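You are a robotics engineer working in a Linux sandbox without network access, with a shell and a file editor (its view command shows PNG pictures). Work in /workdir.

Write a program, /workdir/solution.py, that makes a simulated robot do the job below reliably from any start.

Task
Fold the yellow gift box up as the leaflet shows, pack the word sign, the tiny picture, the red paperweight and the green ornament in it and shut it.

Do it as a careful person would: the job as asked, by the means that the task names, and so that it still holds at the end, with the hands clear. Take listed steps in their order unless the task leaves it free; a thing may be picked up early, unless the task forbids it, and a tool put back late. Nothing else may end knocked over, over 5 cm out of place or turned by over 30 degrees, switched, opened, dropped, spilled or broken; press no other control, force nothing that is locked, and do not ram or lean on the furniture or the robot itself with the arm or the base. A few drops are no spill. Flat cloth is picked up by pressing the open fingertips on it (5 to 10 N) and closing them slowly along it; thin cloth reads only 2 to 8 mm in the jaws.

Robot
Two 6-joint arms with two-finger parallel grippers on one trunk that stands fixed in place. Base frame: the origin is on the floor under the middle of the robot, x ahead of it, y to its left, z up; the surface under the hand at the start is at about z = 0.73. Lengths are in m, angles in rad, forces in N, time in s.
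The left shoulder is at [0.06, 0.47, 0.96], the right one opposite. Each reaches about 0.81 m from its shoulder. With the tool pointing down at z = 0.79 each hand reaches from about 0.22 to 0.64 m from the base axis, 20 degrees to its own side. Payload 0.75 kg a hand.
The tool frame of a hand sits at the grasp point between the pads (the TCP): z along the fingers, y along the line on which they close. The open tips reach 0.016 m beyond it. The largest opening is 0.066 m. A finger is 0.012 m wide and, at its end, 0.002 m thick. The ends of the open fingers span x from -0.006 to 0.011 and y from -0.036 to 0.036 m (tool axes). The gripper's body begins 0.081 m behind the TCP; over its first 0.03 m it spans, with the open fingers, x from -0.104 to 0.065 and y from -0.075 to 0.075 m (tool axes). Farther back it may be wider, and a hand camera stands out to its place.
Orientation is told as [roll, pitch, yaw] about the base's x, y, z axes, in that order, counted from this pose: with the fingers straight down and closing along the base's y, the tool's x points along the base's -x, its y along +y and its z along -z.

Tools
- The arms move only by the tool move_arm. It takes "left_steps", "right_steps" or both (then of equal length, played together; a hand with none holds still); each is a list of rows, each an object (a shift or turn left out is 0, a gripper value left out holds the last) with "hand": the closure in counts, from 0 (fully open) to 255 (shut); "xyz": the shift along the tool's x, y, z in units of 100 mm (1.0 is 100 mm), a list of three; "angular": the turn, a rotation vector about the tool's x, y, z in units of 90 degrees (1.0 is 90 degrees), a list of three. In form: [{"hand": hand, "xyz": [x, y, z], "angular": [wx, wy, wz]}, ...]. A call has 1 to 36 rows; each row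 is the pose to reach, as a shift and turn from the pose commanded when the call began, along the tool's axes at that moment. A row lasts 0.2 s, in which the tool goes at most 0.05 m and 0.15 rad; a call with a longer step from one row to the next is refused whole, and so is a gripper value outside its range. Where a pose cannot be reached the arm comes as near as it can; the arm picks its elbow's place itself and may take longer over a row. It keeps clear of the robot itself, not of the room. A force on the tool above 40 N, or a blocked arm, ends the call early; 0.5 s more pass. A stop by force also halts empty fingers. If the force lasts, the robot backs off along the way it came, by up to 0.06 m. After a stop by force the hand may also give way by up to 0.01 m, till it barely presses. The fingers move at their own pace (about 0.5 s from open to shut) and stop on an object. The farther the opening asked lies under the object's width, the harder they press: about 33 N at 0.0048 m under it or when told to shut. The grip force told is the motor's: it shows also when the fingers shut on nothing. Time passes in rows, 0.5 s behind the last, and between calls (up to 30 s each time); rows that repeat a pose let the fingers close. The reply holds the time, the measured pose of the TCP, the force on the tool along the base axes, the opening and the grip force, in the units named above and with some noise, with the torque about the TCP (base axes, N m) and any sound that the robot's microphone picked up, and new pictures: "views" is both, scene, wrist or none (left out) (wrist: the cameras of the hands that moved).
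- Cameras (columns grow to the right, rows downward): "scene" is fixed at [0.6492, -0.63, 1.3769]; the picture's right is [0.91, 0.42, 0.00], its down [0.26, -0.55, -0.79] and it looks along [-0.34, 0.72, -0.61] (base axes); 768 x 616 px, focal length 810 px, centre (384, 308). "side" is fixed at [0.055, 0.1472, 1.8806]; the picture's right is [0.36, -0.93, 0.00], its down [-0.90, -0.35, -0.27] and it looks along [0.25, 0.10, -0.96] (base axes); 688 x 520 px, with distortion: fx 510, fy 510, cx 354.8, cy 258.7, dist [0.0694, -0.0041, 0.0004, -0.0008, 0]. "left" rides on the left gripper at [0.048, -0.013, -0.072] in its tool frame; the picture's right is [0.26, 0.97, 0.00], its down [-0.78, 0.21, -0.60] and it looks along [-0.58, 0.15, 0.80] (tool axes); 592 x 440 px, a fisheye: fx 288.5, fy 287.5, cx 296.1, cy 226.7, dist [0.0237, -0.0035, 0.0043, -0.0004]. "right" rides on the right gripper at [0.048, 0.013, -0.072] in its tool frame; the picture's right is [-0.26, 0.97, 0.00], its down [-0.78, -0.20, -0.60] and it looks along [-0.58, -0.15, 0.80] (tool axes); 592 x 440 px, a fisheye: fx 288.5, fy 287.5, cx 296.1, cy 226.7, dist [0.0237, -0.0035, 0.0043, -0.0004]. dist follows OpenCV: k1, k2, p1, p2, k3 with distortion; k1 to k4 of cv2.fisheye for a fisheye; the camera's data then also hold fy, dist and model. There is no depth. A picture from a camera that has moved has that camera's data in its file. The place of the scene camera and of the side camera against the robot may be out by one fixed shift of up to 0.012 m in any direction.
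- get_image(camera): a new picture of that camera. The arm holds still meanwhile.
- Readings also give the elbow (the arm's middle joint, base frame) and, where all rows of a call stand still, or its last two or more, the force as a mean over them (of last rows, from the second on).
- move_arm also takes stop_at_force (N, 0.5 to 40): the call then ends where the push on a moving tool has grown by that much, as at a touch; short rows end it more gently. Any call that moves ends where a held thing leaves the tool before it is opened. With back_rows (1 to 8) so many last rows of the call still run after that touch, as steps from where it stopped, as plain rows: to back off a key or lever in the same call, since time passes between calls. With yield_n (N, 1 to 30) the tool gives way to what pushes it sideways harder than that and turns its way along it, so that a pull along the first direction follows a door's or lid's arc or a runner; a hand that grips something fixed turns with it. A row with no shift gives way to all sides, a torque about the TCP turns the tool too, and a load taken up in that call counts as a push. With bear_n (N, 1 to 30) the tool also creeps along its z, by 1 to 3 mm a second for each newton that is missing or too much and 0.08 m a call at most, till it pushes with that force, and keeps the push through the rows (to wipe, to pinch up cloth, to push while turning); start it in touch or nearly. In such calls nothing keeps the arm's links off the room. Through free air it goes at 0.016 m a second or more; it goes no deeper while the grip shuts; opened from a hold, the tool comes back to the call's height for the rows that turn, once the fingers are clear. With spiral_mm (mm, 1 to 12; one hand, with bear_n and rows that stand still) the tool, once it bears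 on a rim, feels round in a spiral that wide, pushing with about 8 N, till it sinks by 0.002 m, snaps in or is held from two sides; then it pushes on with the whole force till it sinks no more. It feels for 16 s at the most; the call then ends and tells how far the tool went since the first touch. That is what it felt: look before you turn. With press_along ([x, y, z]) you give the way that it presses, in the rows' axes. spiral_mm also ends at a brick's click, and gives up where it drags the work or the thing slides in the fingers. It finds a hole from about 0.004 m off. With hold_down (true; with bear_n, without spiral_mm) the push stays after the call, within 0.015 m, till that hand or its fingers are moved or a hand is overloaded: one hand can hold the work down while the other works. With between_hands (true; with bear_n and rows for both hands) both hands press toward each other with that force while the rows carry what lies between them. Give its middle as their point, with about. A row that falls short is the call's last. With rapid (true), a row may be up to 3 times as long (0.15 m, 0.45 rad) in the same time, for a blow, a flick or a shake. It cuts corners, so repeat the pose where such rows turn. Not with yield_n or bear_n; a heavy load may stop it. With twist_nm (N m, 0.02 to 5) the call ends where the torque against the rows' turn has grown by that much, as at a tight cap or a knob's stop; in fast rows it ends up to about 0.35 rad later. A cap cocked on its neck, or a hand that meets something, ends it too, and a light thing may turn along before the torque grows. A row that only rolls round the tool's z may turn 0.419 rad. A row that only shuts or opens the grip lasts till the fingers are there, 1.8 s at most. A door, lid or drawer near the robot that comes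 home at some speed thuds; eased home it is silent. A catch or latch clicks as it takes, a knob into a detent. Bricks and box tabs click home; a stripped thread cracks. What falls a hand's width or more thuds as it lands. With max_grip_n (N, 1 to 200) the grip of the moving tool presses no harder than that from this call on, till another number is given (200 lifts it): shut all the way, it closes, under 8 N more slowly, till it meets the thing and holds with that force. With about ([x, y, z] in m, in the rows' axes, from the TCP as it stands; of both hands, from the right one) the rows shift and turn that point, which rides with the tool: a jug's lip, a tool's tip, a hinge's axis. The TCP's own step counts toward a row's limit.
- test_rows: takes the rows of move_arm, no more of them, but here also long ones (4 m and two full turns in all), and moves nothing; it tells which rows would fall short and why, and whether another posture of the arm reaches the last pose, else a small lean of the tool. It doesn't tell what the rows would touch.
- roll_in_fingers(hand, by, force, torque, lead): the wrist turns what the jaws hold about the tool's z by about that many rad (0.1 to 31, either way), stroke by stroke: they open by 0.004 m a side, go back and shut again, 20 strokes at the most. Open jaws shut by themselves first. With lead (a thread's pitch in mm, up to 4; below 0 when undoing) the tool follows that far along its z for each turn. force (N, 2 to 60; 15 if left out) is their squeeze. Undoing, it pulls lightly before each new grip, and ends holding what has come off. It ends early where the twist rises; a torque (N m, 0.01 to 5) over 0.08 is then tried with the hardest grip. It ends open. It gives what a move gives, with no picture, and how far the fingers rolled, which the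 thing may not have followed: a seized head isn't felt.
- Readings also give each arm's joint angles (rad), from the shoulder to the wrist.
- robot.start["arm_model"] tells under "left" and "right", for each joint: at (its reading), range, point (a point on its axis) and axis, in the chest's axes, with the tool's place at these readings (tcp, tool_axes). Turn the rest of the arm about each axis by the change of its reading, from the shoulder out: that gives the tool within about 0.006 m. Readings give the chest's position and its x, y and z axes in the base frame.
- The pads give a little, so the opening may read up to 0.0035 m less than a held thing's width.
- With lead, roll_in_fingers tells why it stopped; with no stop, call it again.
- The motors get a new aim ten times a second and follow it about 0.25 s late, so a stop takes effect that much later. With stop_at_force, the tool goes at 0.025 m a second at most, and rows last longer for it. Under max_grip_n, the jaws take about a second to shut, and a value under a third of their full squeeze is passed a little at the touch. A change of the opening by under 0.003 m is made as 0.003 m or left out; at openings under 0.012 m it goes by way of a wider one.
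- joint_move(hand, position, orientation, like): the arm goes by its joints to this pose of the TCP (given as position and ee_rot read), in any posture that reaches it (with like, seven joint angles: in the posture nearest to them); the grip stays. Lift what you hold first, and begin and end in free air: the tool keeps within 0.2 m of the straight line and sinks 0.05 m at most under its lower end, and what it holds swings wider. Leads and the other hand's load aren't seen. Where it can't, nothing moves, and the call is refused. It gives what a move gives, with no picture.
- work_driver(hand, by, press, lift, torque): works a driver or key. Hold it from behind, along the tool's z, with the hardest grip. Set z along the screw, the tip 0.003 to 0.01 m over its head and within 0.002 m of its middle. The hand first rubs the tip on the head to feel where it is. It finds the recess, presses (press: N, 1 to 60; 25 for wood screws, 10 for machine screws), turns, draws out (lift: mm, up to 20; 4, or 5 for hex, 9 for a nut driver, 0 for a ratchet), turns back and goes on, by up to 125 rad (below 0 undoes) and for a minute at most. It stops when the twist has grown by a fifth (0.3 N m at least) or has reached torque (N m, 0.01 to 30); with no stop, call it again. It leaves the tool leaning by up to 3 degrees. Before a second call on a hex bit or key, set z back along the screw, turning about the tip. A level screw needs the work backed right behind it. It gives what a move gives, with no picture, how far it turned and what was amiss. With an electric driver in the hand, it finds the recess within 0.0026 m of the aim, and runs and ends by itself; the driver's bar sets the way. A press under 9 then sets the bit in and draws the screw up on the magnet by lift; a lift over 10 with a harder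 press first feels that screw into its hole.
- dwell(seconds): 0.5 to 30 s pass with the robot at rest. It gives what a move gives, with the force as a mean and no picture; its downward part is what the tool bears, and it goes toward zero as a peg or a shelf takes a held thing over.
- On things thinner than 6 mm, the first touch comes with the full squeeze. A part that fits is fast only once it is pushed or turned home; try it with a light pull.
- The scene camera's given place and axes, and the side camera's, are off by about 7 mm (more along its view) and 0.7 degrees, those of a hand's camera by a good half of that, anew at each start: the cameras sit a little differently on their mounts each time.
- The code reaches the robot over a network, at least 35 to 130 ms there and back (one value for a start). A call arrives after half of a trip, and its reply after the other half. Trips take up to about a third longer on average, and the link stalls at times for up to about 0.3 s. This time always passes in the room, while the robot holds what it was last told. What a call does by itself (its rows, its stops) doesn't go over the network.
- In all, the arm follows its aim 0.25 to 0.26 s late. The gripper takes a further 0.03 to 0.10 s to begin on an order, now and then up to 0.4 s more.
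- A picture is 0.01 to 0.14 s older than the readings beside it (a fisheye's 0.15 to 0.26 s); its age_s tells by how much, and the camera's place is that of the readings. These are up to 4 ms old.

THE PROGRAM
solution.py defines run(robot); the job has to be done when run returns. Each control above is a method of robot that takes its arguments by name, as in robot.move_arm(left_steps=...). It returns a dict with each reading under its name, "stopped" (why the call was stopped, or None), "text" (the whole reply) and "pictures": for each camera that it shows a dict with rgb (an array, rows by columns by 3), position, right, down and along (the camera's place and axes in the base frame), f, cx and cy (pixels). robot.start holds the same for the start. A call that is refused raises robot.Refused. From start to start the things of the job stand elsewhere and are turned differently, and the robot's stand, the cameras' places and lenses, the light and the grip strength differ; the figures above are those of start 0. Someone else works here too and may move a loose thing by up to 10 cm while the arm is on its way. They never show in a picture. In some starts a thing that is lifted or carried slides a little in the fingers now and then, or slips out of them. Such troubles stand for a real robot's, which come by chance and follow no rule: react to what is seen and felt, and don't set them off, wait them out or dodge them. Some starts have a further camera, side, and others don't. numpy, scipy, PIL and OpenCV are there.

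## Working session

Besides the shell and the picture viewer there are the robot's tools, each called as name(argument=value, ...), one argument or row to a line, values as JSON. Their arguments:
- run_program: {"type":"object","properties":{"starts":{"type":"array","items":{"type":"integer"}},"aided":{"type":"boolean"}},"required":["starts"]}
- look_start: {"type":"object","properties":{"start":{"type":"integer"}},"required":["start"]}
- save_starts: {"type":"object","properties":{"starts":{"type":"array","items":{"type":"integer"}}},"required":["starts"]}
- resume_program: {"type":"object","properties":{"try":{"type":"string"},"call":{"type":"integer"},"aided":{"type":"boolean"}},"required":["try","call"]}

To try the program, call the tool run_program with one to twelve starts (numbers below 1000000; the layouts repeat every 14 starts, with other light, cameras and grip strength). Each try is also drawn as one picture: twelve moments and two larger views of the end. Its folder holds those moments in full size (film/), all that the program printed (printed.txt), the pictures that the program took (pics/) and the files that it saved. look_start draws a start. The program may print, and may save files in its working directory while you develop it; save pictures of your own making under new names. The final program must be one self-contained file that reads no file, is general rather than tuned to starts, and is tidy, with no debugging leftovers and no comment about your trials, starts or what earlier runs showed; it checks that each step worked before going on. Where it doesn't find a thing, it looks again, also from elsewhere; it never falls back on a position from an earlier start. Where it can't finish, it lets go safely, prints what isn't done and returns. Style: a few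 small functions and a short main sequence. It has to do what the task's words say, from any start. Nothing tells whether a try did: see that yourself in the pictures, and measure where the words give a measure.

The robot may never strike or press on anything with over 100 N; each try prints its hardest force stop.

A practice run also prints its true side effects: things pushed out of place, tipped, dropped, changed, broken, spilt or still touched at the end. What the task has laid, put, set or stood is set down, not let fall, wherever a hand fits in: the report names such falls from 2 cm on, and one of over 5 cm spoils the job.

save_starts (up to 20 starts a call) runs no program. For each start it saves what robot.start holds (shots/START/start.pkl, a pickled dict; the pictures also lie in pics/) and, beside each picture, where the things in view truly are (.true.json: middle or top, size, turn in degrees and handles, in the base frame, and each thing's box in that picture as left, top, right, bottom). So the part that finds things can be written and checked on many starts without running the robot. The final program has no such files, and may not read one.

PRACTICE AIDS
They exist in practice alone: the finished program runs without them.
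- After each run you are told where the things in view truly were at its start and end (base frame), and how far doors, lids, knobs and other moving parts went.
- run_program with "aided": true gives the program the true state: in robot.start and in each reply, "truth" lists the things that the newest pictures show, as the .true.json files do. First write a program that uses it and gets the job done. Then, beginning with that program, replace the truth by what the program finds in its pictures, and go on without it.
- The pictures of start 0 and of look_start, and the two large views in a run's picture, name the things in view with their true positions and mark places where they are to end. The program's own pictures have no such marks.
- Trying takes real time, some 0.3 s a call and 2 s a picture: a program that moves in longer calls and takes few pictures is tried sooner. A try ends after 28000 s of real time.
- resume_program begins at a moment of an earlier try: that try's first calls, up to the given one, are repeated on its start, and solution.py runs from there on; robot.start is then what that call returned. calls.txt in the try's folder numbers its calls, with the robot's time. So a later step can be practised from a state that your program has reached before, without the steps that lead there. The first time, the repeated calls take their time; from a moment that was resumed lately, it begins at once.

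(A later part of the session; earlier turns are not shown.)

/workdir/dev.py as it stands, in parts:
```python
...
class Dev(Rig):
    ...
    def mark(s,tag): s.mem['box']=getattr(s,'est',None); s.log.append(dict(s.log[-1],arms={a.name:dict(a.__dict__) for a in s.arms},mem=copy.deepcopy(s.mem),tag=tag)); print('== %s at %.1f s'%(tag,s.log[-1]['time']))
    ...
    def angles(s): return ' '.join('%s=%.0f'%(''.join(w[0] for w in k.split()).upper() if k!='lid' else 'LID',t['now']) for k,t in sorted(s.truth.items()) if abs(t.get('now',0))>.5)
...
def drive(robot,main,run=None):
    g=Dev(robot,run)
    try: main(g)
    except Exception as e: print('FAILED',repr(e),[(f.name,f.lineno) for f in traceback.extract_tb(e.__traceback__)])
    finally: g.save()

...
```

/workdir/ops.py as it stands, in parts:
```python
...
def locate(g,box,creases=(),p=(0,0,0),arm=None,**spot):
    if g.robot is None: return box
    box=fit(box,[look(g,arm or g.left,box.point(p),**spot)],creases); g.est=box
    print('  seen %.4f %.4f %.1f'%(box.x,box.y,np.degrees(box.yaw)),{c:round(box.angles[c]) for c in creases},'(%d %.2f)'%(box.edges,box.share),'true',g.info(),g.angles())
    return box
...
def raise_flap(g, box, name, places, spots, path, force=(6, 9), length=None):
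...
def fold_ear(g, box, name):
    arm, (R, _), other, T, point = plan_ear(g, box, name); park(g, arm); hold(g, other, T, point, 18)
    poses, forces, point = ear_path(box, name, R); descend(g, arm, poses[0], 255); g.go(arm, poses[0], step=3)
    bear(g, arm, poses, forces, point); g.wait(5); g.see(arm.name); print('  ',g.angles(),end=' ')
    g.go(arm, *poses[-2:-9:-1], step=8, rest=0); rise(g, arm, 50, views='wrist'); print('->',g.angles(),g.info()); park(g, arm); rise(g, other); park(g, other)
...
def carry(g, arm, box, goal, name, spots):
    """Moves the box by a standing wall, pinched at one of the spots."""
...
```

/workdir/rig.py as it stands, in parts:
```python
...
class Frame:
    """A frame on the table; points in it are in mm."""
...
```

```bash
cd /workdir; cat ops.py; cat dev.py; cat dry.py; cat calls.py
```

```text
from see import *
import itertools, copy
def lean(way,tilt,back=None):
    """Fingers tilted from straight down towards way."""
    way=unit(way); return aim(way*sin(tilt)-Z*cos(tilt),way if back is None else back)
def outward(arm,box,p=(0,0,0)):
    v=box.T[:3,:3].T@(box.point(p)-shoulder(arm.name)); return unit([v[0],v[1],0])
def park(g,arm): g.fly(arm,pose([0.30,-0.30*SIDE[arm.name],0.98],DOWN))
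def snap(g,arm): return View(g.picture(arm.name),arm,g.reply)
def look(g,arm,target,height=0.2,tilt=5,swing=0,roll=0):
    """A view of a point on the table from the hand's camera, that high above it."""
    v=(target-shoulder(arm.name))*(1,1,0); R=turn(unit(v),np.radians(roll))@lean(rz(np.radians(swing))@v,tilt)
    ray=R@[-sin(18),0,cos(18)]; T=pose(target+ray*height/ray[2]-R@[0.048,0,-0.072],R)
    wrist=T[:3,3]-0.2*R[:,2]-shoulder(arm.name); far=np.hypot(*wrist[:2])
    T[:2,3]-=wrist[:2]/far*max(0,far-np.sqrt(0.575**2-wrist[2]**2))
    g.fly(arm,T,grip=0,rest=2); return snap(g,arm)
def survey(g):
    box,_=find_blank([View(p) for p in g.robot.start['pictures'].values()]); views=[]; park(g,g.right)
    for n,arm in enumerate(g.arms):
        for i,spot in enumerate([(.25,5,0,0),(.18,0,50,15),(.17,10,-50,-15),(.16,-10+20*n,0,25),(.16,15,20,-25),(.16,0,-20,0)]):
            views.append(look(g,arm,box.point((0,30-60*n,0)),*spot))
            if n==i==0: box,_=find_blank(views,box)
            box=fit(box,views,arms=g.arms[:n+1],radii=(40,30,20,12,6,3,2) if i==0 else (20,10,5,2))
            print('(%d %.2f %.2f)'%(box.edges,box.share,box.rms),end=' ')
        print((arm.offset*1e3).round(),(arm.mount*1e3).round()); park(g,arm)
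    return box
def locate(g,box,creases=(),p=(0,0,0),arm=None,**spot):
    if g.robot is None: return box
    box=fit(box,[look(g,arm or g.left,box.point(p),**spot)],creases); g.est=box
    print('  seen %.4f %.4f %.1f'%(box.x,box.y,np.degrees(box.yaw)),{c:round(box.angles[c]) for c in creases},'(%d %.2f)'%(box.edges,box.share),'true',g.info(),g.angles())
    return box
def toe(R, y=0.0):
    """The lowest point of a fingertip whose inner face is y from the middle."""
    return np.array([-6 * np.clip(R[2, 0] * 20, -1, 1), y - 2 * np.clip(R[2, 1] * 5, -1, 1) * (y == 0), 16])
def rise(g, arm, mm=70, **options):
    T = arm.pose; g.go(arm, T, rest=0, step=6); g.go(arm, pose(Z * mm / 1000) @ T, step=20, **options)
def descend(g, arm, T, grip, way=Z):
    """Flies to above the pose and comes down to 5 mm over it."""
    above = lambda mm: pose(way * mm / 1000) @ T
    g.fly(arm, above(75), grip=grip); g.go(arm, above(20)); g.go(arm, above(5), step=5)
def bear(g, arm, poses, forces, point, **options):
    Q = arm.orders(poses, forces, point); g.play({arm: Q + Q[-1:]}, **options)
def hold(g, arm, T, point, force=20, against=np.zeros(3)):
    descend(g, arm, T, 255)
    bear(g, arm, [pose(Z * h / 1000) @ T for h in (3, 1, 0, 0, 0, 0, 0, 0)], [-Z * force * t + against * u for t, u in ((0, 0), (0, 0), (0.2, 0), (0.5, 0), (0.8, 0), (1, 0), (1, 0.5), (1, 1))], point)
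def walls(box):
    P = np.vstack(box.rims()); return cKDTree(np.vstack([P[P[:, 2] > TABLE + 0.012], [0, 0, 0]]))
def distance(tree, P): return min(tree.query(P, distance_upper_bound=0.06)[0].min(), 0.06) * 1000
def holds(arm, box, spots):
    """Ways for the arm to press on one of the spots, the best first: (worth, pose, point of the finger, hull)."""
    found = []; tree = walls(box)
    for rank, p in enumerate(spots):
        for tilt, swing, spin in itertools.product((10, 25, 40), (0, -35, 35, -70, 70), (0, -45, 45, 90)):
            R = lean(rz(np.radians(swing)) @ outward(arm, box), tilt) @ rz(np.radians(spin))
            T = box.tool((*p, CARD), R, toe(R)); P, room = sweep(arm, [T, pose(Z * 0.075) @ T])
            if room > 3: found.append((min(room, 25, 2 * distance(tree, P)) - rank - tilt / 15 - abs(swing) / 70 - abs(spin) / 90, T, toe(R), P[:len(P) // 2], (p, tilt, swing, spin)))
    return sorted(found, key=lambda h: -h[0])
def plan(g, box, options, spots):
    """Picks an arm, one of the options (cost, what, poses, opening) for it, and a hold for the other arm, with most room."""
    best = (0,)
    for arm, other in (g.arms, g.arms[::-1]):
        swept = [(min(room, 25) - cost, what, P) for cost, what, poses, opening in options for P, room in [sweep(arm, poses, opening)]]
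        swept = sorted((s for s in swept if s[0] > best[0]), key=lambda s: -s[0])[:12]
        grips = holds(other, box, spots) if swept else []
        for worth, what, P in swept:
            tree = cKDTree(P)
            for value, T, point, H, how in grips:
                if min(worth, value) + (worth + value) / 10 <= best[0]: break
                score = min(worth, value, distance(tree, H) - 12) + (worth + value) / 10
                if score > best[0]: best = (score, arm, what, other, T, point, how)
    if len(best) == 1: raise Trouble('the hands cannot both reach the box')
    print('  plan %.0f'%best[0], best[1].name, best[2][-1], 'hold', best[6]); return best[1:6]
class Flap:
    """A flap that lies on the table, worked at one place along its crease."""
    def __init__(self, name, along, length=None):
        _, point, way, outline = PANELS[name]; self.inward = -way; self.along = np.abs(np.cross(Z, way))
        self.crease = np.array([*point, CARD / 2]) + self.along * along
        self.length = length or ((np.array(outline) - point) @ way[:2]).max()
    def out(self, angle): return Z * sin(angle) - self.inward * cos(angle)
    def under(self, angle, radius): return self.crease + self.out(angle) * radius - self.out(angle + 90) * CARD / 2
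    def axes(self, tilt, cant, flip): return lean(self.inward, tilt, self.along * flip) @ ry(np.radians(cant))
def lift_pose(box, flap, R, angle, opening=66, out=0):
    point = np.array([0, -opening / 2 * np.sign(R[:, 1] @ flap.inward), 16])
    return box.tool(flap.under(angle, flap.length + out), R, point), point
def lift(g, arm, box, flap, R, least, most):
    """Raises a flat flap by its edge: the closing finger finds the edge, the arm presses on it and takes it up by friction."""
    start, point = lift_pose(box, flap, R, 0, out=4)
    descend(g, arm, start, 0); bear(g, arm, [pose(Z * h / 1000) @ start for h in (3, 1, 0, -1)], [-Z * f for f in (0, 0, 1, 3)], point)
    def where(t):
        p=box.place(arm,point*(1,arm.opening/66,1))-flap.crease; u=-p@flap.inward
        print(t,'r%.1f z%.1f a%.0f o%.0f F%s'%(np.hypot(u,p[2])-flap.length,p[2]+1.5,np.degrees(np.arctan2(p[2]+1.5,u)),arm.opening,(-np.array([box.way(flap.inward),Z])@arm.force).round()),end=';'); return p
    where('  down'); floor = box.place(arm, point)[2]
    arm.grip = 255; bear(g, arm, [pose(-Z / 1000) @ start] * 10, [-Z * 3] * 10, point, max_grip_n=4.5); where('  seat')
    opening = arm.opening; seat = box.place(arm, point * (1, opening / 66, 1)); nominal, flap = flap, copy.copy(flap); arm.goal = arm.q; shift = np.zeros(3)
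    flap.crease = flap.crease + (*seat[:2], floor) - flap.under(0, flap.length); held = 0
    for angles, seconds in ((np.r_[0, 0, 0:8.1:1], 0), (np.r_[9.5:14.1:1.5], 10), (np.r_[16:21:2], 10), (np.r_[22:27:2], 5), (np.r_[29:36:3], 0)):
        path = [lift_pose(box, flap, R, a, opening) for a in angles]
        bear(g, arm, [T for T, _ in path], [box.way(flap.out(a + 90) * (min(a, 20) / 6 - 1.5) - flap.out(a) * min(least + a / 4, most)) for a in angles], path[0][1])
        if seconds: g.wait(seconds)
        where('  up')
        if opening - arm.opening > 22: break
        held = angles[-1]; edge = box.place(arm, point * (1, arm.opening / 66, 1)); shift = flap.inward * (flap.inward @ (edge - nominal.under(held, flap.length)))
    T = arm.pose; g.go(arm, T, grip=0, rest=2, free=False, max_grip_n=200)
    g.go(arm, pose(box.way(-flap.inward * 0.012)) @ T, step=8); rise(g, arm, 40, views='wrist'); print('->',g.angles(),g.info())
    return held, shift
def side_path(flap):
    """Where the fingertip goes to push a side wall up and far over, and the force that it needs."""
    return [(np.maximum(flap.under(a, flap.length) - flap.out(max(a, 72)) * min(10, 5 + a / 12), (-999, -999, 0.8)),
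             flap.out(a + 90) * min(4, a / 20) + flap.inward * np.interp(a, (30, 80), (6, 0))) for a in np.r_[7, 7, 12:133:10]]
def front_path(flap):
    """Where the fingertip goes to stand the front wall up, and the force that it needs."""
    edge = [(flap.under(a, flap.length) - Z * min(10, 6 + a / 5), flap.inward * 4) for a in np.r_[5, 5, 8:24:3]]
    return edge + [(flap.crease - flap.inward * d + Z * 24, flap.inward * np.interp(d, (1.5, 30), (7, 3))) for d in np.linspace(68, 1.5, 11)]
def fold_poses(box, flap, R, path): 
    point = toe(R, -18 * np.sign(R[:, 1] @ flap.inward)); return [box.tool(p, R, point) for p, _ in path(flap)], point
def fold(g, arm, box, flap, R, path, seconds):
    """Gets a finger under a raised flap, pushes it over and holds it there so that the crease sets."""
    poses, point = fold_poses(box, flap, R, path); start = pose(box.way(-flap.inward * 0.008)) @ poses[0]; forces = [box.way(f) for _, f in path(flap)]
    descend(g, arm, start, counts(36)); g.go(arm, start, step=3, free=False)
    bear(g, arm, [blend(start, poses[0], 0.5), poses[0]] + poses, [np.zeros(3), forces[0] / 3] + forces, point)
    print('  folded',(box.place(arm,point)-apply(inv(box.T)@poses[-1],point/1000)*1000).round(1),end=' '); g.wait(seconds); g.see(arm.name); print(g.angles(),end=' ')
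    back = pose(box.way(Z * 0.008 - flap.inward * 0.03)) @ poses[-1]
    g.go(arm, back, pose(Z * 0.07) @ back, step=10, views='wrist'); print('->',g.angles(),g.info())
def plan_flap(g, box, name, places, spots, path, length=None):
    options = []
    for (rank, (first, then)), flip in itertools.product(enumerate(places), (1, -1)):
        lifted, pushed = Flap(name, first, length), Flap(name, then, length); R = lifted.axes(7, 0, flip)
        up = [lift_pose(box, lifted, R, a, 50)[0] for a in (0, 35)]; over = fold_poses(box, pushed, R, path)[0]
        options.append((rank, (lifted, pushed, R, (first, then, flip)), up + over[::4] + over[-1:], 45))
    return plan(g, box, options, spots)
def raise_flap(g, box, name, places, spots, path, force=(6, 9), length=None):
    arm, (lifted, pushed, R, _), other, T, point = plan_flap(g, box, name, places, spots, path, length)
    park(g, arm); hold(g, other, T, point, 22, against=box.way(-lifted.inward * 5)); print('  holder', other.force)
    held = 0
    for _ in range(3):
        held, shift = lift(g, arm, box, lifted, R, force[0], force[held < 14]); print('  held',held,shift.round(1))
        box = Box(*box.point(shift)[:2], box.yaw, box.angles)
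        if held > 25 or g.robot is None: break
    fold(g, arm, box, pushed, R, path, 20); park(g, arm); rise(g, other); park(g, other)
def ear_path(box, name, R):
    side = PANELS[name][0]; s = side[1]; end = np.sign(PANELS[name][2][1]); point = np.array([0, 0, 16 + 13 / R[2, 2]])
    angles = np.r_[-12:150:12, 150]; places = [folded({side: box.angles[side], name: a})[name] for a in angles]
    return [box.tool(apply(M, (123 * s, 94 * end, -10)), R, point) for M in places], [box.way(M[:3, 2]) * max(a, 0) / 80 for M, a in zip(places, angles)], point
def plan_ear(g, box, name):
    options = []; s = name[1]; end = np.sign(PANELS[name][2][1])
    for way, tilt, spin in itertools.product(range(0, 360, 45), (0, 12, 24, 36), range(0, 360, 90)):
        if tilt or way in (0, 45):
            R = lean((cos(way), sin(way), 0), tilt) @ rz(np.radians(spin)); poses = ear_path(box, name, R)[0]
            options.append((tilt / 6, (R, (way, tilt, spin)), poses[::7], 0))
    return plan(g, box, options, [(0, -20 * end), (-35 * s, -20 * end), (0, -45 * end), (-35 * s, -45 * end), (0, 10 * end)])
def fold_ear(g, box, name):
    arm, (R, _), other, T, point = plan_ear(g, box, name); park(g, arm); hold(g, other, T, point, 18)
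    poses, forces, point = ear_path(box, name, R); descend(g, arm, poses[0], 255); g.go(arm, poses[0], step=3)
    bear(g, arm, poses, forces, point); g.wait(5); g.see(arm.name); print('  ',g.angles(),end=' ')
    g.go(arm, *poses[-2:-9:-1], step=8, rest=0); rise(g, arm, 50, views='wrist'); print('->',g.angles(),g.info()); park(g, arm); rise(g, other); park(g, other)
def roll_path(box, x, flip, last):
    """The tool's poses and openings while the front finger rolls the inner wall over and down and the rear one backs the front wall."""
    poses = []; openings = []
    for y, z, tilt, opening in ((-122, 62, 30, 42), (-90, 64, 30, 42), (-58, 63, 30, 42), (-46, 54, 30, 42), (-44, 44, 30, 42), (-39, 38, 26, 38), (-42, 31, 20, 33), (-46, 25, 13, 27), (-52, 20, 7, 21), (-58, 17, 3, 14), (-62, 16, 0, 10)):
        R = lean(Y, max(tilt, last), X * flip); poses.append(box.tool((x, y, z), R, (0, opening / 2 * np.sign(R[1, 1]), 16))); openings.append(opening)
    return poses, openings
def plan_roll(g, box):
    options = [(last / 1.5, (0, flip, last, (flip, last)), roll_path(box, 0, flip, last)[0][::2], 42) for flip in (1, -1) for last in (0, 4, 8)]
    return plan(g, box, options, [(0, 35), (-35, 35), (0, 50), (-35, 50)])
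def roll_front(g, box):
    arm, (x, flip, last, _), other, T, point = plan_roll(g, box); park(g, arm); hold(g, other, T, point, 20)
    poses, openings = roll_path(box, x, flip, last); descend(g, arm, poses[0], counts(openings[0]))
    for T, opening in zip(poses, openings):
        g.go(arm, T, step=6, grip=counts(opening) if opening > 12 else 255, free=False, rest=2, views='wrist'); print('  %.0f'%arm.opening,g.angles(),(box.place(arm)-apply(inv(box.T)@T,TIP/1000)*1000).round(0))
    g.wait(3); g.go(arm, T, grip=counts(25), free=False, rest=2); rise(g, arm, 60, views='wrist'); print('->',g.angles(),g.info()); park(g, arm); rise(g, other); park(g, other)
def carry(g, arm, box, goal, name, spots):
    """Moves the box by a standing wall, pinched at one of the spots."""
    along = np.cross(Z, PANELS[name][2]); best = (0,)
    for (rank, p), more, flip, cant in itertools.product(enumerate(spots), (0, 10), (1, -1), (0, -20, 20, -35, 35)):
        M = folded({name: max(90, box.angles[name]) + more})[name]
        R = aim(-M[:3, :3] @ PANELS[name][2], along * flip) @ ry(np.radians(cant)); A, B = (b.tool(apply(M, (*p, CARD / 2)), R) for b in (box, goal))
        room = min(20, sweep(arm, [blend(A, B, t) for t in np.linspace(0, 1, 7)], 40)[1]) - abs(cant) / 10 - rank - more / 3
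        if room > best[0]: best = (room, A, B)
    if len(best) == 1: raise Trouble('the box cannot be moved there')
    _, A, B = best; descend(g, arm, A, 110); g.go(arm, A, step=3); g.go(arm, A, grip=255, rest=3, free=False)
    g.go(arm, pose(Z * 0.002) @ A, pose(Z * 0.002) @ B, B, step=10, free=False); g.go(arm, B, grip=110, rest=2, free=False); rise(g, arm, 60)
    return Box(goal.x, goal.y, goal.yaw, box.angles)
import pickle, copy, traceback
from rig import *
from scipy.spatial import cKDTree
from see import *
def _box(x,y,z,d=8):
    g=np.stack(np.meshgrid(*[np.linspace(a,b,max(2,int((b-a)/d)+1)) for a,b in (x,y,z)]),-1).reshape(-1,3); return g
BODY=np.vstack([_box((-22,18),(-77,77),(-100,-75)),_box((-40,22),(-32,32),(-215,-100),12),_box((-120,-40),(-23,23),(-140,-96),11),_box((18,65),(-22,22),(-95,-70),11)])
def cloud(name,q,opening):
    T,P,A=chain(name,q); F=[]
    for z in np.arange(16,-76,-6):
        t=min(1,(16-z)/64); F+=[(x*(6+21*t),s*(opening/2+y),z) for x in(-1,0,1) for s in(-1,1) for y in(4*t,2+26*t)]
    return apply(T,np.vstack([F,BODY])/1e3),np.linspace(P[2],P[3],20)
def clear(a,b):
    (A,fa),(B,fb)=a,b; t=cKDTree(A)
    return 1e3*min(t.query(B)[0].min(),t.query(fb)[0].min()-.035,cKDTree(B).query(fa)[0].min()-.035,cKDTree(fa).query(fb)[0].min()-.07)
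class Dev(Rig):
    def __init__(s,robot,run=None):
        super().__init__(robot); s.log=[]; s.truth={}; s.pics=[]; s.mem={}
        if run:
            L=pickle.load(open('/workdir/runs/%s/log.pkl'%run,'rb')); t=robot.start['time']
            k=max(i for i in range(len(L)) if abs(L[i]['time']-t)<=min(abs(l['time']-t) for l in L)+1e-6); s.log=L[:k+1]; print('restored',k,L[k]['time'],t,L[k].get('tag'))
            for a in s.arms: a.__dict__.update(L[k]['arms'][a.name])
            s.truth=L[k]['truth']; s.mem=L[k]['mem']; s.est=s.mem['box']
        else: s.note(robot.start)
    def note(s,r,tag=None):
        s.mem['box']=getattr(s,'est',None)
        for t in r.get('truth',[]): s.truth[t['name'].replace('yellow gift box ','')]=t
        s.log.append(dict(time=r.get('time',s.reply['time']),arms={a.name:dict(a.__dict__) for a in s.arms},truth=dict(s.truth),mem=copy.deepcopy(s.mem),tag=tag))
        if r.get('pictures'): s.pics.append(dict(s.log[-1],pictures=r['pictures'],reply={k:v for k,v in s.reply.items() if k not in('pictures','text','truth')},now=r.get('truth')))
    def mark(s,tag): s.mem['box']=getattr(s,'est',None); s.log.append(dict(s.log[-1],arms={a.name:dict(a.__dict__) for a in s.arms},mem=copy.deepcopy(s.mem),tag=tag)); print('== %s at %.1f s'%(tag,s.log[-1]['time']))
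    def take(s,r):
        super().take(r); s.note(r)
        extra=[l for l in r['text'].split('\n') if not l.strip().startswith(('left_','right_','time','chest','left joints','right joints','stops so far','hardest press'))]
        if extra: print('   >> %.0fs'%r['time'],' | '.join(extra)[:260])
        return r
    def play(s,orders,**kw):
        N=max(map(len,orders.values())); m=1e9
        for i in list(range(0,N,3))+[N-1]:
            m=min(m,clear(*[cloud(a.name,(orders[a][min(i,len(orders[a])-1)]-a.load-a.sag if a in orders else a.q)+a.offset,a.opening) for a in s.arms]))
        if m<12: print('   !! hands within %.0f mm at %.0fs'%(m,s.reply['time']))
        for a,Q in orders.items():
            Q=np.array(Q)
            if np.abs(Q[:,4]).min()<.15 or (Q<LIMIT[:,0]).any() or (Q>LIMIT[:,1]).any(): print('   !! joints',a.name,Q.min(0),Q.max(0))
        return s.send(orders,**kw)
    def send(s,orders,**kw): return Rig.play(s,orders,**kw)
    def picture(s,camera):
        r=s.robot.get_image(camera=camera); s.note(r); return r['pictures'][camera]
    def see(s,cam='scene'): s.picture(cam); return s.angles()
    def angles(s): return ' '.join('%s=%.0f'%(''.join(w[0] for w in k.split()).upper() if k!='lid' else 'LID',t['now']) for k,t in sorted(s.truth.items()) if abs(t.get('now',0))>.5)
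    def box(s):
        t=s.truth['yellow gift box']; return Box(*t['centre'][:2],np.radians(t['yaw']))
    def info(s):
        t=s.truth['yellow gift box']; return '%s %s tilt %s'%(t['centre'],t['yaw'],t['tilt'])
    def save(s): pickle.dump(s.log,open('log.pkl','wb')); pickle.dump(s.pics,open('pics.pkl','wb'))
def drive(robot,main,run=None):
    g=Dev(robot,run)
    try: main(g)
    except Exception as e: print('FAILED',repr(e),[(f.name,f.lineno) for f in traceback.extract_tb(e.__traceback__)])
    finally: g.save()

class Dry(Dev):
    """Follows the orders perfectly, to check plans offline."""
    def __init__(s,run,tag):
        L=pickle.load(open('/workdir/runs/%s/log.pkl'%run,'rb')); l=[l for l in L if l['tag']==tag][0]
        st=pickle.load(open('/workdir/shots/1/start.pkl','rb')); s.left,s.right=s.arms=[Arm(n,st) for n in SIDE]; s.robot=None; s.reply=dict(time=0)
        for a in s.arms: a.__dict__.update(l['arms'][a.name])
        s.truth=l['truth']; s.mem=l['mem']; s.est=s.mem['box']; s.log=[l]
    def send(s,orders,**kw):
        for a in orders: a.q=a.goal; a.opening=66*(1-a.grip/255)
        s.reply['time']+=1
    def picture(s,c): pass
    def wait(s,t): pass
import sys,re; from dev import *; import solution
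run=re.search(r"main,'(\w+)'",open('solution.py').read()).group(1)
solution.main(Dry(run,sys.argv[1]))
import sys,pickle,re
run=sys.argv[1]; L=pickle.load(open('runs/%s/log.pkl'%run,'rb')); C=[l for l in open('runs/%s/calls.txt'%run)]
for l in L:
    if l['tag']:
        m=[c.strip()[:70] for c in C if re.search(r'\b%.1f\b'%l['time'],c) or re.search(r'\b%.1f\b'%(l['time']+.1),c)]
        print(l['tag'],round(l['time'],1),m)
```

```bash
cd /workdir; ls pics runs shots/1 shots/1/pics; cat t1.py off.py mont.py geo.py; cat shots/1/pics/*scene*.true.json | head -c 3500
```

```text
pics:
all_scene.png
all_side.png
leaf5.png
m.png

runs:
002_start5
003_start5
004_start5
005_start5
006_start5
007_start5
008_start5
009_start5
010_start5
011_start5
012_start5
013_start5
014_start5
015_start1
016_start1
017_start1
018_start1
019_start1
019_start5
020_start1
021_start1
022_start1
023_start1
024_start1
025_start1
026_start1
027_start1
028_start1
029_start1
030_start1
031_start1
032_start1
033_start1
034_start1

shots/1:
pics
start.pkl

shots/1/pics:
000_left.json
000_left.png
000_left.true.json
000_right.json
000_right.png
000_right.true.json
000_scene.json
000_scene.png
000_scene.true.json
000_side.json
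000_side.png
000_side.true.json
from off import *
def t(f,*a):
    t=time.time()
    try: f(*a)
    except Trouble as e: print('  none')
for x,y,a in ((.355,.125,-40),(.37,.12,-40),(.37,.11,-55),(.37,.11,-25),(.38,.14,-45)):
    box=Box(x,y,np.radians(a),{('side',-1):80,('side',1):80}); print(x,y,a); t0=time.time()
    for n in ('front ear','back ear'):
        for s in (-1,1): t(plan_ear,g,box,(n,s))
    t(plan_flap,g,box,'front',[(0,0),(15,0),(-15,0)],[(0,20),(-30,20),(0,45),(-30,45)],front_path,84.3)
    t(plan_roll,g,box); print(time.time()-t0)
import pickle,time
from ops import *
import ops
class G:
    def __init__(s):
        st=pickle.load(open('/workdir/shots/1/start.pkl','rb')); s.left,s.right=s.arms=[Arm(n,st) for n in SIDE]
def why(arm,poses,opening=0):
    try: Q=np.array([ik(arm.name,T) for T in poses])
    except Trouble: return 'reach'
    points=np.array([hull(arm,q,opening) for q in Q]); body=points[:,2*len(FINGER):].reshape(-1,3); points=points.reshape(-1,3)
    return 'lim %.2f q4 %.2f q2 %.2f jump %.2f shelf %.0f table %.0f'%(min((Q-LIMIT[:,0]).min(),(LIMIT[:,1]-Q).min()),Q[:,4].min(),Q[:,2].min(),np.abs(np.diff(Q,axis=0)).max(initial=0),np.maximum(points[:,0]-.175,points[:,2]-.85).min()*1e3,(body[:,2].min()-TABLE)*1e3)
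g=G()
import cv2, numpy as np, sys
def mont(paths,out,cols=2,w=None,labels=None):
    ims=[cv2.imread(p) if isinstance(p,str) else p for p in paths]
    w=w or ims[0].shape[1]
    ims=[cv2.resize(i,(w,int(i.shape[0]*w/i.shape[1])),interpolation=cv2.INTER_AREA if w<i.shape[1] else cv2.INTER_CUBIC) for i in ims]
    h=max(i.shape[0] for i in ims)
    ims=[np.pad(i,((0,h-i.shape[0]),(0,0),(0,0))) for i in ims]
    for k,(i,p) in enumerate(zip(ims,paths)):
        t=labels[k] if labels else (p.split('/')[-1][:-4] if isinstance(p,str) else str(k))
        cv2.putText(i,t,(4,16),0,0.55,(0,0,255),2)
    while len(ims)%cols: ims.append(np.zeros_like(ims[0]))
    cv2.imwrite(out,np.vstack([np.hstack(ims[i:i+cols]) for i in range(0,len(ims),cols)]))
if __name__=='__main__':
    mont(sys.argv[3:],'pics/m.png',int(sys.argv[1]),int(sys.argv[2]))
import numpy as np, cv2, json
def loadpic(path):
    p=json.load(open(path[:-4]+'.json')); p={k:(np.array(v) if isinstance(v,list) else v) for k,v in p.items()}
    p['rgb']=cv2.imread(path)[:,:,::-1].copy(); return p
def campose(p):
    T=np.eye(4); R=np.array([p['right'],p['down'],p['along']]).T
    u,_,v=np.linalg.svd(R); T[:3,:3]=u@v; T[:3,3]=p['position']; return T
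def proj(p,X,T=None):
    T=campose(p) if T is None else T
    c=(np.asarray(X)-T[:3,3])@T[:3,:3]
    x,y,z=c[...,0],c[...,1],c[...,2]
    m=p.get('model')
    if m=='fisheye':
        r=np.hypot(x,y)+1e-12; t=np.arctan2(r,z); k=p['dist']; t2=t*t
        s=t*(1+t2*(k[0]+t2*(k[1]+t2*(k[2]+t2*k[3]))))/r
        u,v=x*s,y*s
    else:
        u,v=x/z,y/z
        if m=='radial':
            k=p['dist']; r2=u*u+v*v; g=1+r2*(k[0]+r2*(k[1]+r2*k[4]))
            u,v=u*g+2*k[2]*u*v+k[3]*(r2+2*u*u),v*g+k[2]*(r2+2*v*v)+2*k[3]*u*v
    return np.stack([p['cx']+p['f']*u,p['cy']+p.get('fy',p['f'])*v],-1)
def rectify(p,c,yaw,xr,yr,res,z=0.732,T=None):
    xs=np.arange(*xr,res); ys=np.arange(yr[1],yr[0],-res)
    X,Y=np.meshgrid(xs,ys); ca,sa=np.cos(yaw),np.sin(yaw)
    P=np.stack([c[0]+ca*X-sa*Y,c[1]+sa*X+ca*Y,np.full_like(X,z)],-1)
    uv=proj(p,P,T).astype(np.float32)
    return cv2.remap(p['rgb'],uv[...,0],uv[...,1],cv2.INTER_CUBIC)
{"time_s": 0.0, "things": [{"name": "yellow gift box", "centre": [0.292, 0.093, 0.731], "size": [0.171, 0.141, 0.003], "yaw": -47.0, "tilt": 0, "foot_top_z": [0.73, 0.733], "box": [315, 285, 425, 373]}, {"name": "word sign", "centre": [0.559, -0.056, 0.75], "size": [0.084, 0.026, 0.022], "yaw": -60.0, "tilt": 0, "foot_top_z": [0.739, 0.761], "box": [252, 427, 304, 463]}, {"name": "yellow gift box inside", "top": [0.293, 0.094, 0.733], "size": [0.144, 0.104], "yaw": -47.0}, {"name": "tiny picture", "centre": [0.596, -0.151, 0.748], "size": [0.052, 0.052, 0.019], "yaw": -74.0, "tilt": 0, "foot_top_z": [0.739, 0.758], "box": [199, 443, 235, 483]}, {"name": "red paperweight", "centre": [0.466, -0.092, 0.751], "size": [0.036, 0.036, 0.024], "yaw": -52.0, "tilt": 0, "foot_top_z": [0.739, 0.763], "box": [252, 382, 279, 409]}, {"name": "green ornament", "centre":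 [0.504, -0.179, 0.75], "size": [0.046, 0.046, 0.022], "yaw": -86.0, "tilt": 0, "foot_top_z": [0.739, 0.761], "box": [199, 401, 227, 427]}, {"name": "yellow gift box back wall", "centre": [0.358, 0.154, 0.731], "moves": "turns", "axis": [0.68, -0.74, 0.0], "pivot": [0.344, 0.141, 0.731], "now": -0.0, "shut_open": [90.0, 0.0], "box": [361, 325, 440, 386]}, {"name": "yellow gift box right back ear", "centre": [0.429, 0.076, 0.731], "handles": [[0.438, 0.09, 0.731]], "moves": "turns", "axis": [0.68, -0.74, 0.0], "pivot": [0.413, 0.06, 0.731], "now": 0.0, "shut_open": [90.0, 0.0], "box": [345, 372, 374, 396]}, {"name": "yellow gift box right side", "centre": [0.363, 0.015, 0.731], "moves": "turns", "axis": [-0.74, -0.68, 0.0], "pivot": [0.35, 0.03, 0.731], "now": 0.0, "shut_open": [90.0, 0.0], "box": [301, 328, 360, 383]}, {"name": "yellow gift box left back ear", "centre": [0.287, 0.231, 0.731], "handles": [[0.304, 0.236, 0.731]], "moves": "turns", "axis": [0.68, -0.74, 0.0], "pivot": [0.27, 0.216, 0.731], "now": 0.0, "shut_open": [90.0, 0.0], "box": [426, 315, 450, 338]}, {"name": "yellow gift box lid", "centre": [0.421, 0.211, 0.731], "moves": "turns", "axis": [0.68, -0.74, 0.0], "pivot": [0.373, 0.167, 0.731], "now": -0.0, "shut_open": [90.0, 0.0], "box": [376, 339, 487, 433]}, {"name": "yellow gift box left side", "centre": [0.221, 0.17, 0.731], "moves": "turns", "axis": [0.74, 0.68, 0.0], "pivot": [0.234, 0.156, 0.731], "now": 0.0, "shut_open": [90.0, 0.0], "box": [381, 277, 439, 324]}, {"name": "yellow gift box right front ear", "centre": [0.296, -0.046, 0.731], "handles": [[0.279, -0.056, 0.731]], "moves": "turns", "axis": [-0.68, 0.74, 0.0], "pivot": [0.314, -0.031, 0.731], "now": 0.0, "shut_open": [90.0, 0.0], "box": [291, 314, 315, 338]}, {"name": "yellow gift box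 front wall", "centre": [0.225, 0.032, 0.731], "moves": "turns", "axis": [-0.68, 0.74, 0.0], "pivot": [0.24, 0.045, 0.731], "now": -0.0, "shut_open": [90.0, 0.0], "box": [303, 274, 380, 327]}, {"name": "yellow gift box right lid wing", "centre": [0.488, 0.143, 0.731], "handles": [[0.499, 0.142, 0.731]], "moves": "turns", "axis": [-0.74, -0.68, 0.0], "pivot": [0.476, 0.152, 0.731], "now": 0.0, "shut_open": [90.0, 0.0], "box": [375, 387, 422, 437]}, {"name": "yellow gift box left lid wing", "centre": [0.358, 0.283, 0.731], "handles": [[0.359, 0.295, 0.731]], "moves": "turns", "axis": [0.74, 0.68, 0.0], "pivot": [0.366, 0.271, 0.731], "now": 0.0, "shut_open": [90.0, 0.0], "box": [440, 338, 490, 379]}]}
```

View /workdir/start0/pics/000_scene.png

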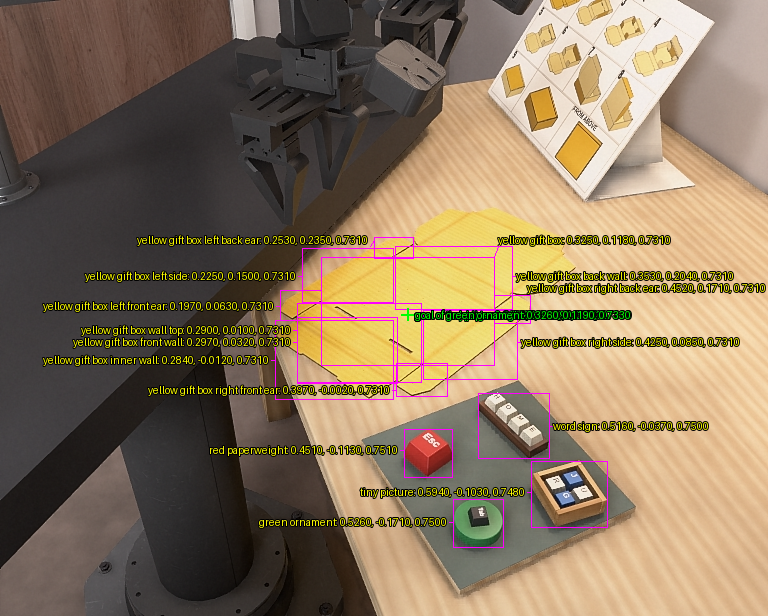

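```bash
cd /workdir; cat > solution.py <<'E'
import sys; sys.path.insert(0,'/workdir')
from dev import *; from ops import *
def run(robot): drive(robot,main,'032_start1')
def main(g):
    box=g.est
    s=1; raise_flap(g,box,('side',s),[(10,30),(20,40)],[(0,-10),(-25*s,-10),(0,-20),(-25*s,-20)],side_path)
    box.angles['side',s]=80; box=locate(g,box,[('side',s)]); g.mark('sides')
E
python3 dry.py carried
```

```text
  plan 15 left (20, 40, 1) hold ((-25, -20), 40, 0, 90)
  holder [ 2.5  1.8 -0.3]
  down r4.1 z-1.0 a-1 o66 F[-1.  6.];  seat r-28.6 z3.0 a16 o0 F[-1.  6.];  up r0.0 z5.5 a8 o0 F[-1.  6.];  up r0.0 z9.6 a14 o0 F[-1.  6.];  up r0.0 z13.6 a20 o0 F[-1.  6.];  up r0.0 z17.5 a26 o0 F[-1.  6.];  up r0.0 z22.9 a35 o0 F[-1.  6.];-> LS=79 RBE=1 [0.312, 0.156, 0.732] -22.0 tilt 0
  held 35 [-28.8  -0.   -0. ]
   !! hands within 11 mm at 23s
  folded [0. 0. 0.] LS=79 RBE=1 -> LS=79 RBE=1 [0.312, 0.156, 0.732] -22.0 tilt 0
== sides at 238.2 s
```

resume_program(
  try="runs/032_start1",
  call=90,
  aided=true,
)

```text
start 1: the program ran to its end; ended at 362 s after 36 calls; force stops 0; side effects: none; picture: runs/035_start1/film.png
truly, at the start (base frame, m): yellow gift box middle [0.292, 0.093, 0.731], turned -47.0 degrees; word sign middle [0.559, -0.056, 0.75], turned -60.0 degrees; yellow gift box inside top [0.293, 0.094, 0.733], turned -47.0 degrees; tiny picture middle [0.596, -0.151, 0.748], turned -74.0 degrees; red paperweight middle [0.466, -0.092, 0.751], turned -52.0 degrees; green ornament middle [0.504, -0.179, 0.75], turned -86.0 degrees; yellow gift box back wall middle [0.358, 0.154, 0.731], turned to -0.0 degrees (shut 90.0, open 0.0); yellow gift box right back ear middle [0.429, 0.076, 0.731], turned to 0.0 degrees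 (shut 90.0, open 0.0); yellow gift box right side middle [0.363, 0.015, 0.731], turned to 0.0 degrees (shut 90.0, open 0.0); yellow gift box left back ear middle [0.287, 0.231, 0.731], turned to 0.0 degrees (shut 90.0, open 0.0); yellow gift box lid middle [0.421, 0.211, 0.731], turned to -0.0 degrees (shut 90.0, open 0.0); yellow gift box left side middle [0.221, 0.17, 0.731], turned to 0.0 degrees (shut 90.0, open 0.0); yellow gift box right front ear middle [0.296, -0.046, 0.731], turned to 0.0 degrees (shut 90.0, open 0.0); yellow gift box front wall middle [0.225, 0.032, 0.731], turned to -0.0 degrees (shut 90.0, open 0.0); yellow gift box right lid wing middle [0.488, 0.143, 0.731], turned to 0.0 degrees (shut 90.0, open 0.0); yellow gift box left lid wing middle [0.358, 0.283, 0.731], turned to 0.0 degrees (shut 90.0, open 0.0)
truly, at the end (base frame, m): yellow gift box middle [0.311, 0.159, 0.731], turned -20.0 degrees; word sign middle [0.559, -0.056, 0.75], turned -60.0 degrees; yellow gift box inside top [0.312, 0.16, 0.733], turned -20.0 degrees; tiny picture middle [0.596, -0.151, 0.748], turned -74.0 degrees; red paperweight middle [0.466, -0.092, 0.751], turned -52.0 degrees; green ornament middle [0.504, -0.179, 0.75], turned -86.0 degrees; yellow gift box left side middle [0.227, 0.19, 0.751], turned to 79.0 degrees (shut 90.0, open 0.0); yellow gift box left back ear middle [0.259, 0.274, 0.75], turned to 0.0 degrees (shut 90.0, open 0.0); yellow gift box back wall middle [0.343, 0.243, 0.732], turned to 0.0 degrees (shut 90.0, open 0.0); yellow gift box right side middle [0.396, 0.127, 0.751], turned to 76.6 degrees (shut 90.0, open 0.0); yellow gift box left front ear middle [0.196, 0.104, 0.751], turned to 0.0 degrees (shut 90.0, open 0.0);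 yellow gift box front wall middle [0.28, 0.074, 0.732], turned to 0.0 degrees (shut 90.0, open 0.0); yellow gift box right back ear middle [0.426, 0.211, 0.75], turned to 0.5 degrees (shut 90.0, open 0.0); yellow gift box wall top middle [0.272, 0.053, 0.732], turned to -0.0 degrees (shut 90.0, open 0.0); yellow gift box right front ear middle [0.364, 0.042, 0.75], turned to 0.0 degrees (shut 90.0, open 0.0); yellow gift box inner wall middle [0.264, 0.032, 0.732], turned to -0.0 degrees (shut 90.0, open 0.0)
truly, parts that move: yellow gift box back wall turns from 90 (shut) to 0 (open) degrees: -0 at the start, -0 to 0.1 on the way, 0 at the end; yellow gift box right back ear turns from 90 (shut) to 0 (open) degrees: 0 at the start, 0 to 0.6 on the way, 0.5 at the end; yellow gift box right side turns from 90 (shut) to 0 (open) degrees: 0 at the start, 0 to 129 on the way, 76.6 at the end; yellow gift box left back ear turns from 90 (shut) to 0 (open) degrees: 0 at the start, 0 to 0 on the way, 0 at the end; yellow gift box lid turns from 90 (shut) to 0 (open) degrees: -0 at the start, -0 to 0.1 on the way, -0 at the end; yellow gift box left side turns from 90 (shut) to 0 (open) degrees: 0 at the start, 0 to 79.2 on the way, 79 at the end; yellow gift box right front ear turns from 90 (shut) to 0 (open) degrees: 0 at the start, 0 to 0 on the way, 0 at the end; yellow gift box front wall turns from 90 (shut) to 0 (open) degrees: -0 at the start, -0 to -0 on the way, 0 at the end
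restored 94 238.2 238.2 carried
  plan 15 left (20, 40, 1) hold ((-25, -20), 40, 0, 90)
  holder [-5.7  0.4 24.8]
  down r6.6 z-0.7 a-1 o66 F[ 3. -2.];  seat r-3.0 z0.3 a1 o40 F[ 5. -1.];  up r-0.0 z4.9 a7 o38 F[15.  7.];  up r-1.6 z9.7 a15 o38 F[12.  6.];  up r-1.9 z13.0 a20 o38 F[16.  7.];  up r-2.3 z16.4 a26 o38 F[17.  5.];  up r-2.5 z21.3 a34 o38 F[15.  4.];-> LS=79 RBE=1 RS=11 [0.31, 0.159, 0.731] -20.0 tilt 0
  held 35 [-5. -0. -0.]
  folded [-0.1 -1.2  1.8] LS=79 RS=129 -> LS=79 RS=77 [0.311, 0.159, 0.731] -20.0 tilt 0
  seen 0.3155 0.1659 -19.6 {('side', 1): 79} (218 0.95) true [0.311, 0.159, 0.731] -20.0 tilt 0 LS=79 RS=77
== sides at 361.4 s
```

```bash
cd /workdir; python3 calls.py 035_start1; cat > solution.py <<'E'
import sys; sys.path.insert(0,'/workdir')
from dev import *; from ops import *
def run(robot): drive(robot,main,'035_start1')
def main(g):
    box=g.est
    box=carry(g,g.left,box,Frame(.37,.11,np.radians(-25)),('side',-1),[(-105,0),(-105,30),(-105,52)]); box=locate(g,box); g.est=box; g.mark('station')
    for name in (('front ear',1),('front ear',-1),('back ear',1),('back ear',-1)):
        fold_ear(g,box,name); box.angles[name]=80; box=locate(g,box,[name]); g.est=box; g.mark(str(name))
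E
python3 dry.py sides
```

```text
surveyed 81.4 ['27 81.4 s move_arm']
dragged 99.3 ['35 99.3 s move_arm', '36 99.4 s get_image']
side 213.4 ['78 213.4 s move_arm', '79 213.5 s get_image']
carried 238.2 ['89 238.2 s move_arm', '90 238.2 s get_image']
sides 361.4 ['125 361.4 s move_arm', '126 361.5 s get_image']
== station at 361.4 s
  plan 26 right (90, 12, 0) hold ((-35, np.float64(20.0)), 25, -35, 45)
   LS=79 RS=77 -> LS=79 RS=77 [0.311, 0.159, 0.731] -20.0 tilt 0
== ('front ear', 1) at 361.4 s
  plan 9 right (135, 12, 270) hold ((0, np.float64(20.0)), 40, -70, 0)
   LS=79 RS=77 -> LS=79 RS=77 [0.311, 0.159, 0.731] -20.0 tilt 0
== ('front ear', -1) at 361.4 s
  plan 24 left (0, 0, 270) hold ((0, np.float64(-45.0)), 25, -35, 45)
   LS=79 RS=77 -> LS=79 RS=77 [0.311, 0.159, 0.731] -20.0 tilt 0
== ('back ear', 1) at 361.4 s
  plan 25 left (0, 12, 0) hold ((0, np.float64(-45.0)), 25, 0, 90)
   LS=79 RS=77 -> LS=79 RS=77 [0.311, 0.159, 0.731] -20.0 tilt 0
== ('back ear', -1) at 361.4 s
```

resume_program(
  try="runs/035_start1",
  call=126,
  aided=true,
)

```text
start 1: the program ran to its end; ended at 634 s after 99 calls; force stops 0; side effects: none; picture: runs/036_start1/film.png
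truly, at the start (base frame, m): yellow gift box middle [0.292, 0.093, 0.731], turned -47.0 degrees; word sign middle [0.559, -0.056, 0.75], turned -60.0 degrees; yellow gift box inside top [0.293, 0.094, 0.733], turned -47.0 degrees; tiny picture middle [0.596, -0.151, 0.748], turned -74.0 degrees; red paperweight middle [0.466, -0.092, 0.751], turned -52.0 degrees; green ornament middle [0.504, -0.179, 0.75], turned -86.0 degrees; yellow gift box back wall middle [0.358, 0.154, 0.731], turned to -0.0 degrees (shut 90.0, open 0.0); yellow gift box right back ear middle [0.429, 0.076, 0.731], turned to 0.0 degrees (shut 90.0, open 0.0); yellow gift box right side middle [0.363, 0.015, 0.731], turned to 0.0 degrees (shut 90.0, open 0.0); yellow gift box left back ear middle [0.287, 0.231, 0.731], turned to 0.0 degrees (shut 90.0, open 0.0); yellow gift box lid middle [0.421, 0.211, 0.731], turned to -0.0 degrees (shut 90.0, open 0.0); yellow gift box left side middle [0.221, 0.17, 0.731], turned to 0.0 degrees (shut 90.0, open 0.0); yellow gift box right front ear middle [0.296, -0.046, 0.731], turned to 0.0 degrees (shut 90.0, open 0.0); yellow gift box front wall middle [0.225, 0.032, 0.731], turned to -0.0 degrees (shut 90.0, open 0.0); yellow gift box right lid wing middle [0.488, 0.143, 0.731], turned to 0.0 degrees (shut 90.0, open 0.0); yellow gift box left lid wing middle [0.358, 0.283, 0.731], turned to 0.0 degrees (shut 90.0, open 0.0)
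truly, at the end (base frame, m): yellow gift box middle [0.399, 0.107, 0.732], turned -30.0 degrees; word sign middle [0.56, -0.056, 0.75], turned -60.0 degrees; yellow gift box inside top [0.4, 0.108, 0.733], turned -30.0 degrees; tiny picture middle [0.596, -0.151, 0.748], turned -74.0 degrees; red paperweight middle [0.466, -0.092, 0.751], turned -52.0 degrees; green ornament middle [0.504, -0.179, 0.75], turned -86.0 degrees; yellow gift box left side middle [0.322, 0.152, 0.751], turned to 79.1 degrees (shut 90.0, open 0.0); yellow gift box left back ear middle [0.368, 0.229, 0.751], turned to 0.8 degrees (shut 90.0, open 0.0); yellow gift box left front ear middle [0.278, 0.072, 0.751], turned to 4.5 degrees (shut 90.0, open 0.0); yellow gift box back wall middle [0.445, 0.185, 0.732], turned to -0.0 degrees (shut 90.0, open 0.0); yellow gift box front wall middle [0.354, 0.029, 0.732], turned to 0.6 degrees (shut 90.0, open 0.0); yellow gift box right side middle [0.477, 0.062, 0.751], turned to 76.5 degrees (shut 90.0, open 0.0); yellow gift box wall top middle [0.342, 0.009, 0.732], turned to -0.6 degrees (shut 90.0, open 0.0); yellow gift box right back ear middle [0.522, 0.139, 0.75], turned to -0.4 degrees (shut 90.0, open 0.0); yellow gift box right front ear middle [0.429, -0.016, 0.751], turned to 6.6 degrees (shut 90.0, open 0.0); yellow gift box inner wall middle [0.331, -0.01, 0.732], turned to 1.1 degrees (shut 90.0, open 0.0)
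truly, parts that move: yellow gift box back wall turns from 90 (shut) to 0 (open) degrees: -0 at the start, -2 to 0.7 on the way, -0 at the end; yellow gift box right back ear turns from 90 (shut) to 0 (open) degrees: 0 at the start, -0.4 to 0.6 on the way, -0.4 at the end; yellow gift box right side turns from 90 (shut) to 0 (open) degrees: 0 at the start, 0 to 129 on the way, 76.5 at the end; yellow gift box left back ear turns from 90 (shut) to 0 (open) degrees: 0 at the start, -1.4 to 12.6 on the way, 0.8 at the end; yellow gift box lid turns from 90 (shut) to 0 (open) degrees: -0 at the start, -0.1 to 0.1 on the way, 0 at the end; yellow gift box left side turns from 90 (shut) to 0 (open) degrees: 0 at the start, 0 to 107.1 on the way, 79.1 at the end; yellow gift box right front ear turns from 90 (shut) to 0 (open) degrees: 0 at the start, 0 to 18 on the way, 6.6 at the end; yellow gift box front wall turns from 90 (shut) to 0 (open) degrees: -0 at the start, -2 to 0.6 on the way, 0.6 at the end
restored 131 361.4 361.5 sides
  seen 0.3728 0.1086 -25.1 {} (271 0.88) true [0.367, 0.1, 0.732] -26.0 tilt 0 LS=79 RS=76
== station at 385.9 s
  plan 26 right (90, 12, 0) hold ((-35, np.float64(20.0)), 25, -35, 45)
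   LS=79 RFE=11 RS=101 -> IW=1 LS=79 RFE=7 RS=77 [0.375, 0.105, 0.731] -21.0 tilt 0
  seen 0.3815 0.1126 -20.1 {('front ear', 1): 78} (252 0.85) true [0.376, 0.104, 0.731] -21.0 tilt 0 IW=1 LS=79 RFE=7 RS=77
== ('front ear', 1) at 447.1 s
  plan 23 right (135, 36, 90) hold ((0, np.float64(20.0)), 40, -35, 90)
   IW=1 LFE=8 LS=97 RFE=7 RS=77 -> IW=1 LBE=-1 LFE=7 LS=79 RFE=7 RS=77 [0.386, 0.114, 0.731] -26.0 tilt 0
  seen 0.3921 0.1220 -24.7 {('front ear', -1): 80} (279 0.84) true [0.386, 0.113, 0.731] -26.0 tilt 0 IW=1 LBE=-1 LFE=7 LS=79 RFE=7 RS=77
== ('front ear', -1) at 516.2 s
  plan 23 left (0, 12, 270) hold ((0, np.float64(-45.0)), 25, -35, 45)
   IW=1 LBE=-1 LFE=7 LS=79 RFE=7 RS=77 -> IW=1 LBE=-1 LFE=7 LS=79 RFE=7 RS=77 [0.386, 0.114, 0.731] -26.0 tilt 0
  seen 0.3917 0.1228 -24.6 {('back ear', 1): 80} (239 0.84) true [0.386, 0.114, 0.732] -26.0 tilt 0 IW=1 LBE=-1 LFE=7 LS=79 RFE=7 RS=77
== ('back ear', 1) at 569.3 s
  plan 25 left (0, 0, 180) hold ((0, np.float64(-45.0)), 25, 0, 90)
   BW=-2 FW=1 IW=1 LBE=12 LFE=4 LS=107 RFE=7 RS=76 WT=-1 -> FW=1 IW=1 LBE=1 LFE=4 LS=79 RFE=7 RS=76 WT=-1 [0.399, 0.107, 0.731] -30.0 tilt 0
  seen 0.4050 0.1159 -29.3 {('back ear', -1): 79} (333 0.78) true [0.399, 0.107, 0.732] -30.0 tilt 0 FW=1 IW=1 LBE=1 LFE=4 LS=79 RFE=7 RS=76 WT=-1
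== ('back ear', -1) at 634.0 s
```

```bash
cd /workdir; ls runs/036_start1/pics | tail -20; python3 mont.py 3 520 $(ls runs/036_start1/pics/*.png | tail -12 | head -9)
```

```text
201_left.json
201_left.png
215_right.json
215_right.png
218_right.json
218_right.png
226_left.json
226_left.png
239_left.json
239_left.png
242_left.json
242_left.png
249_left.json
249_left.png
263_left.json
263_left.png
266_left.json
266_left.png
274_left.json
274_left.png
```

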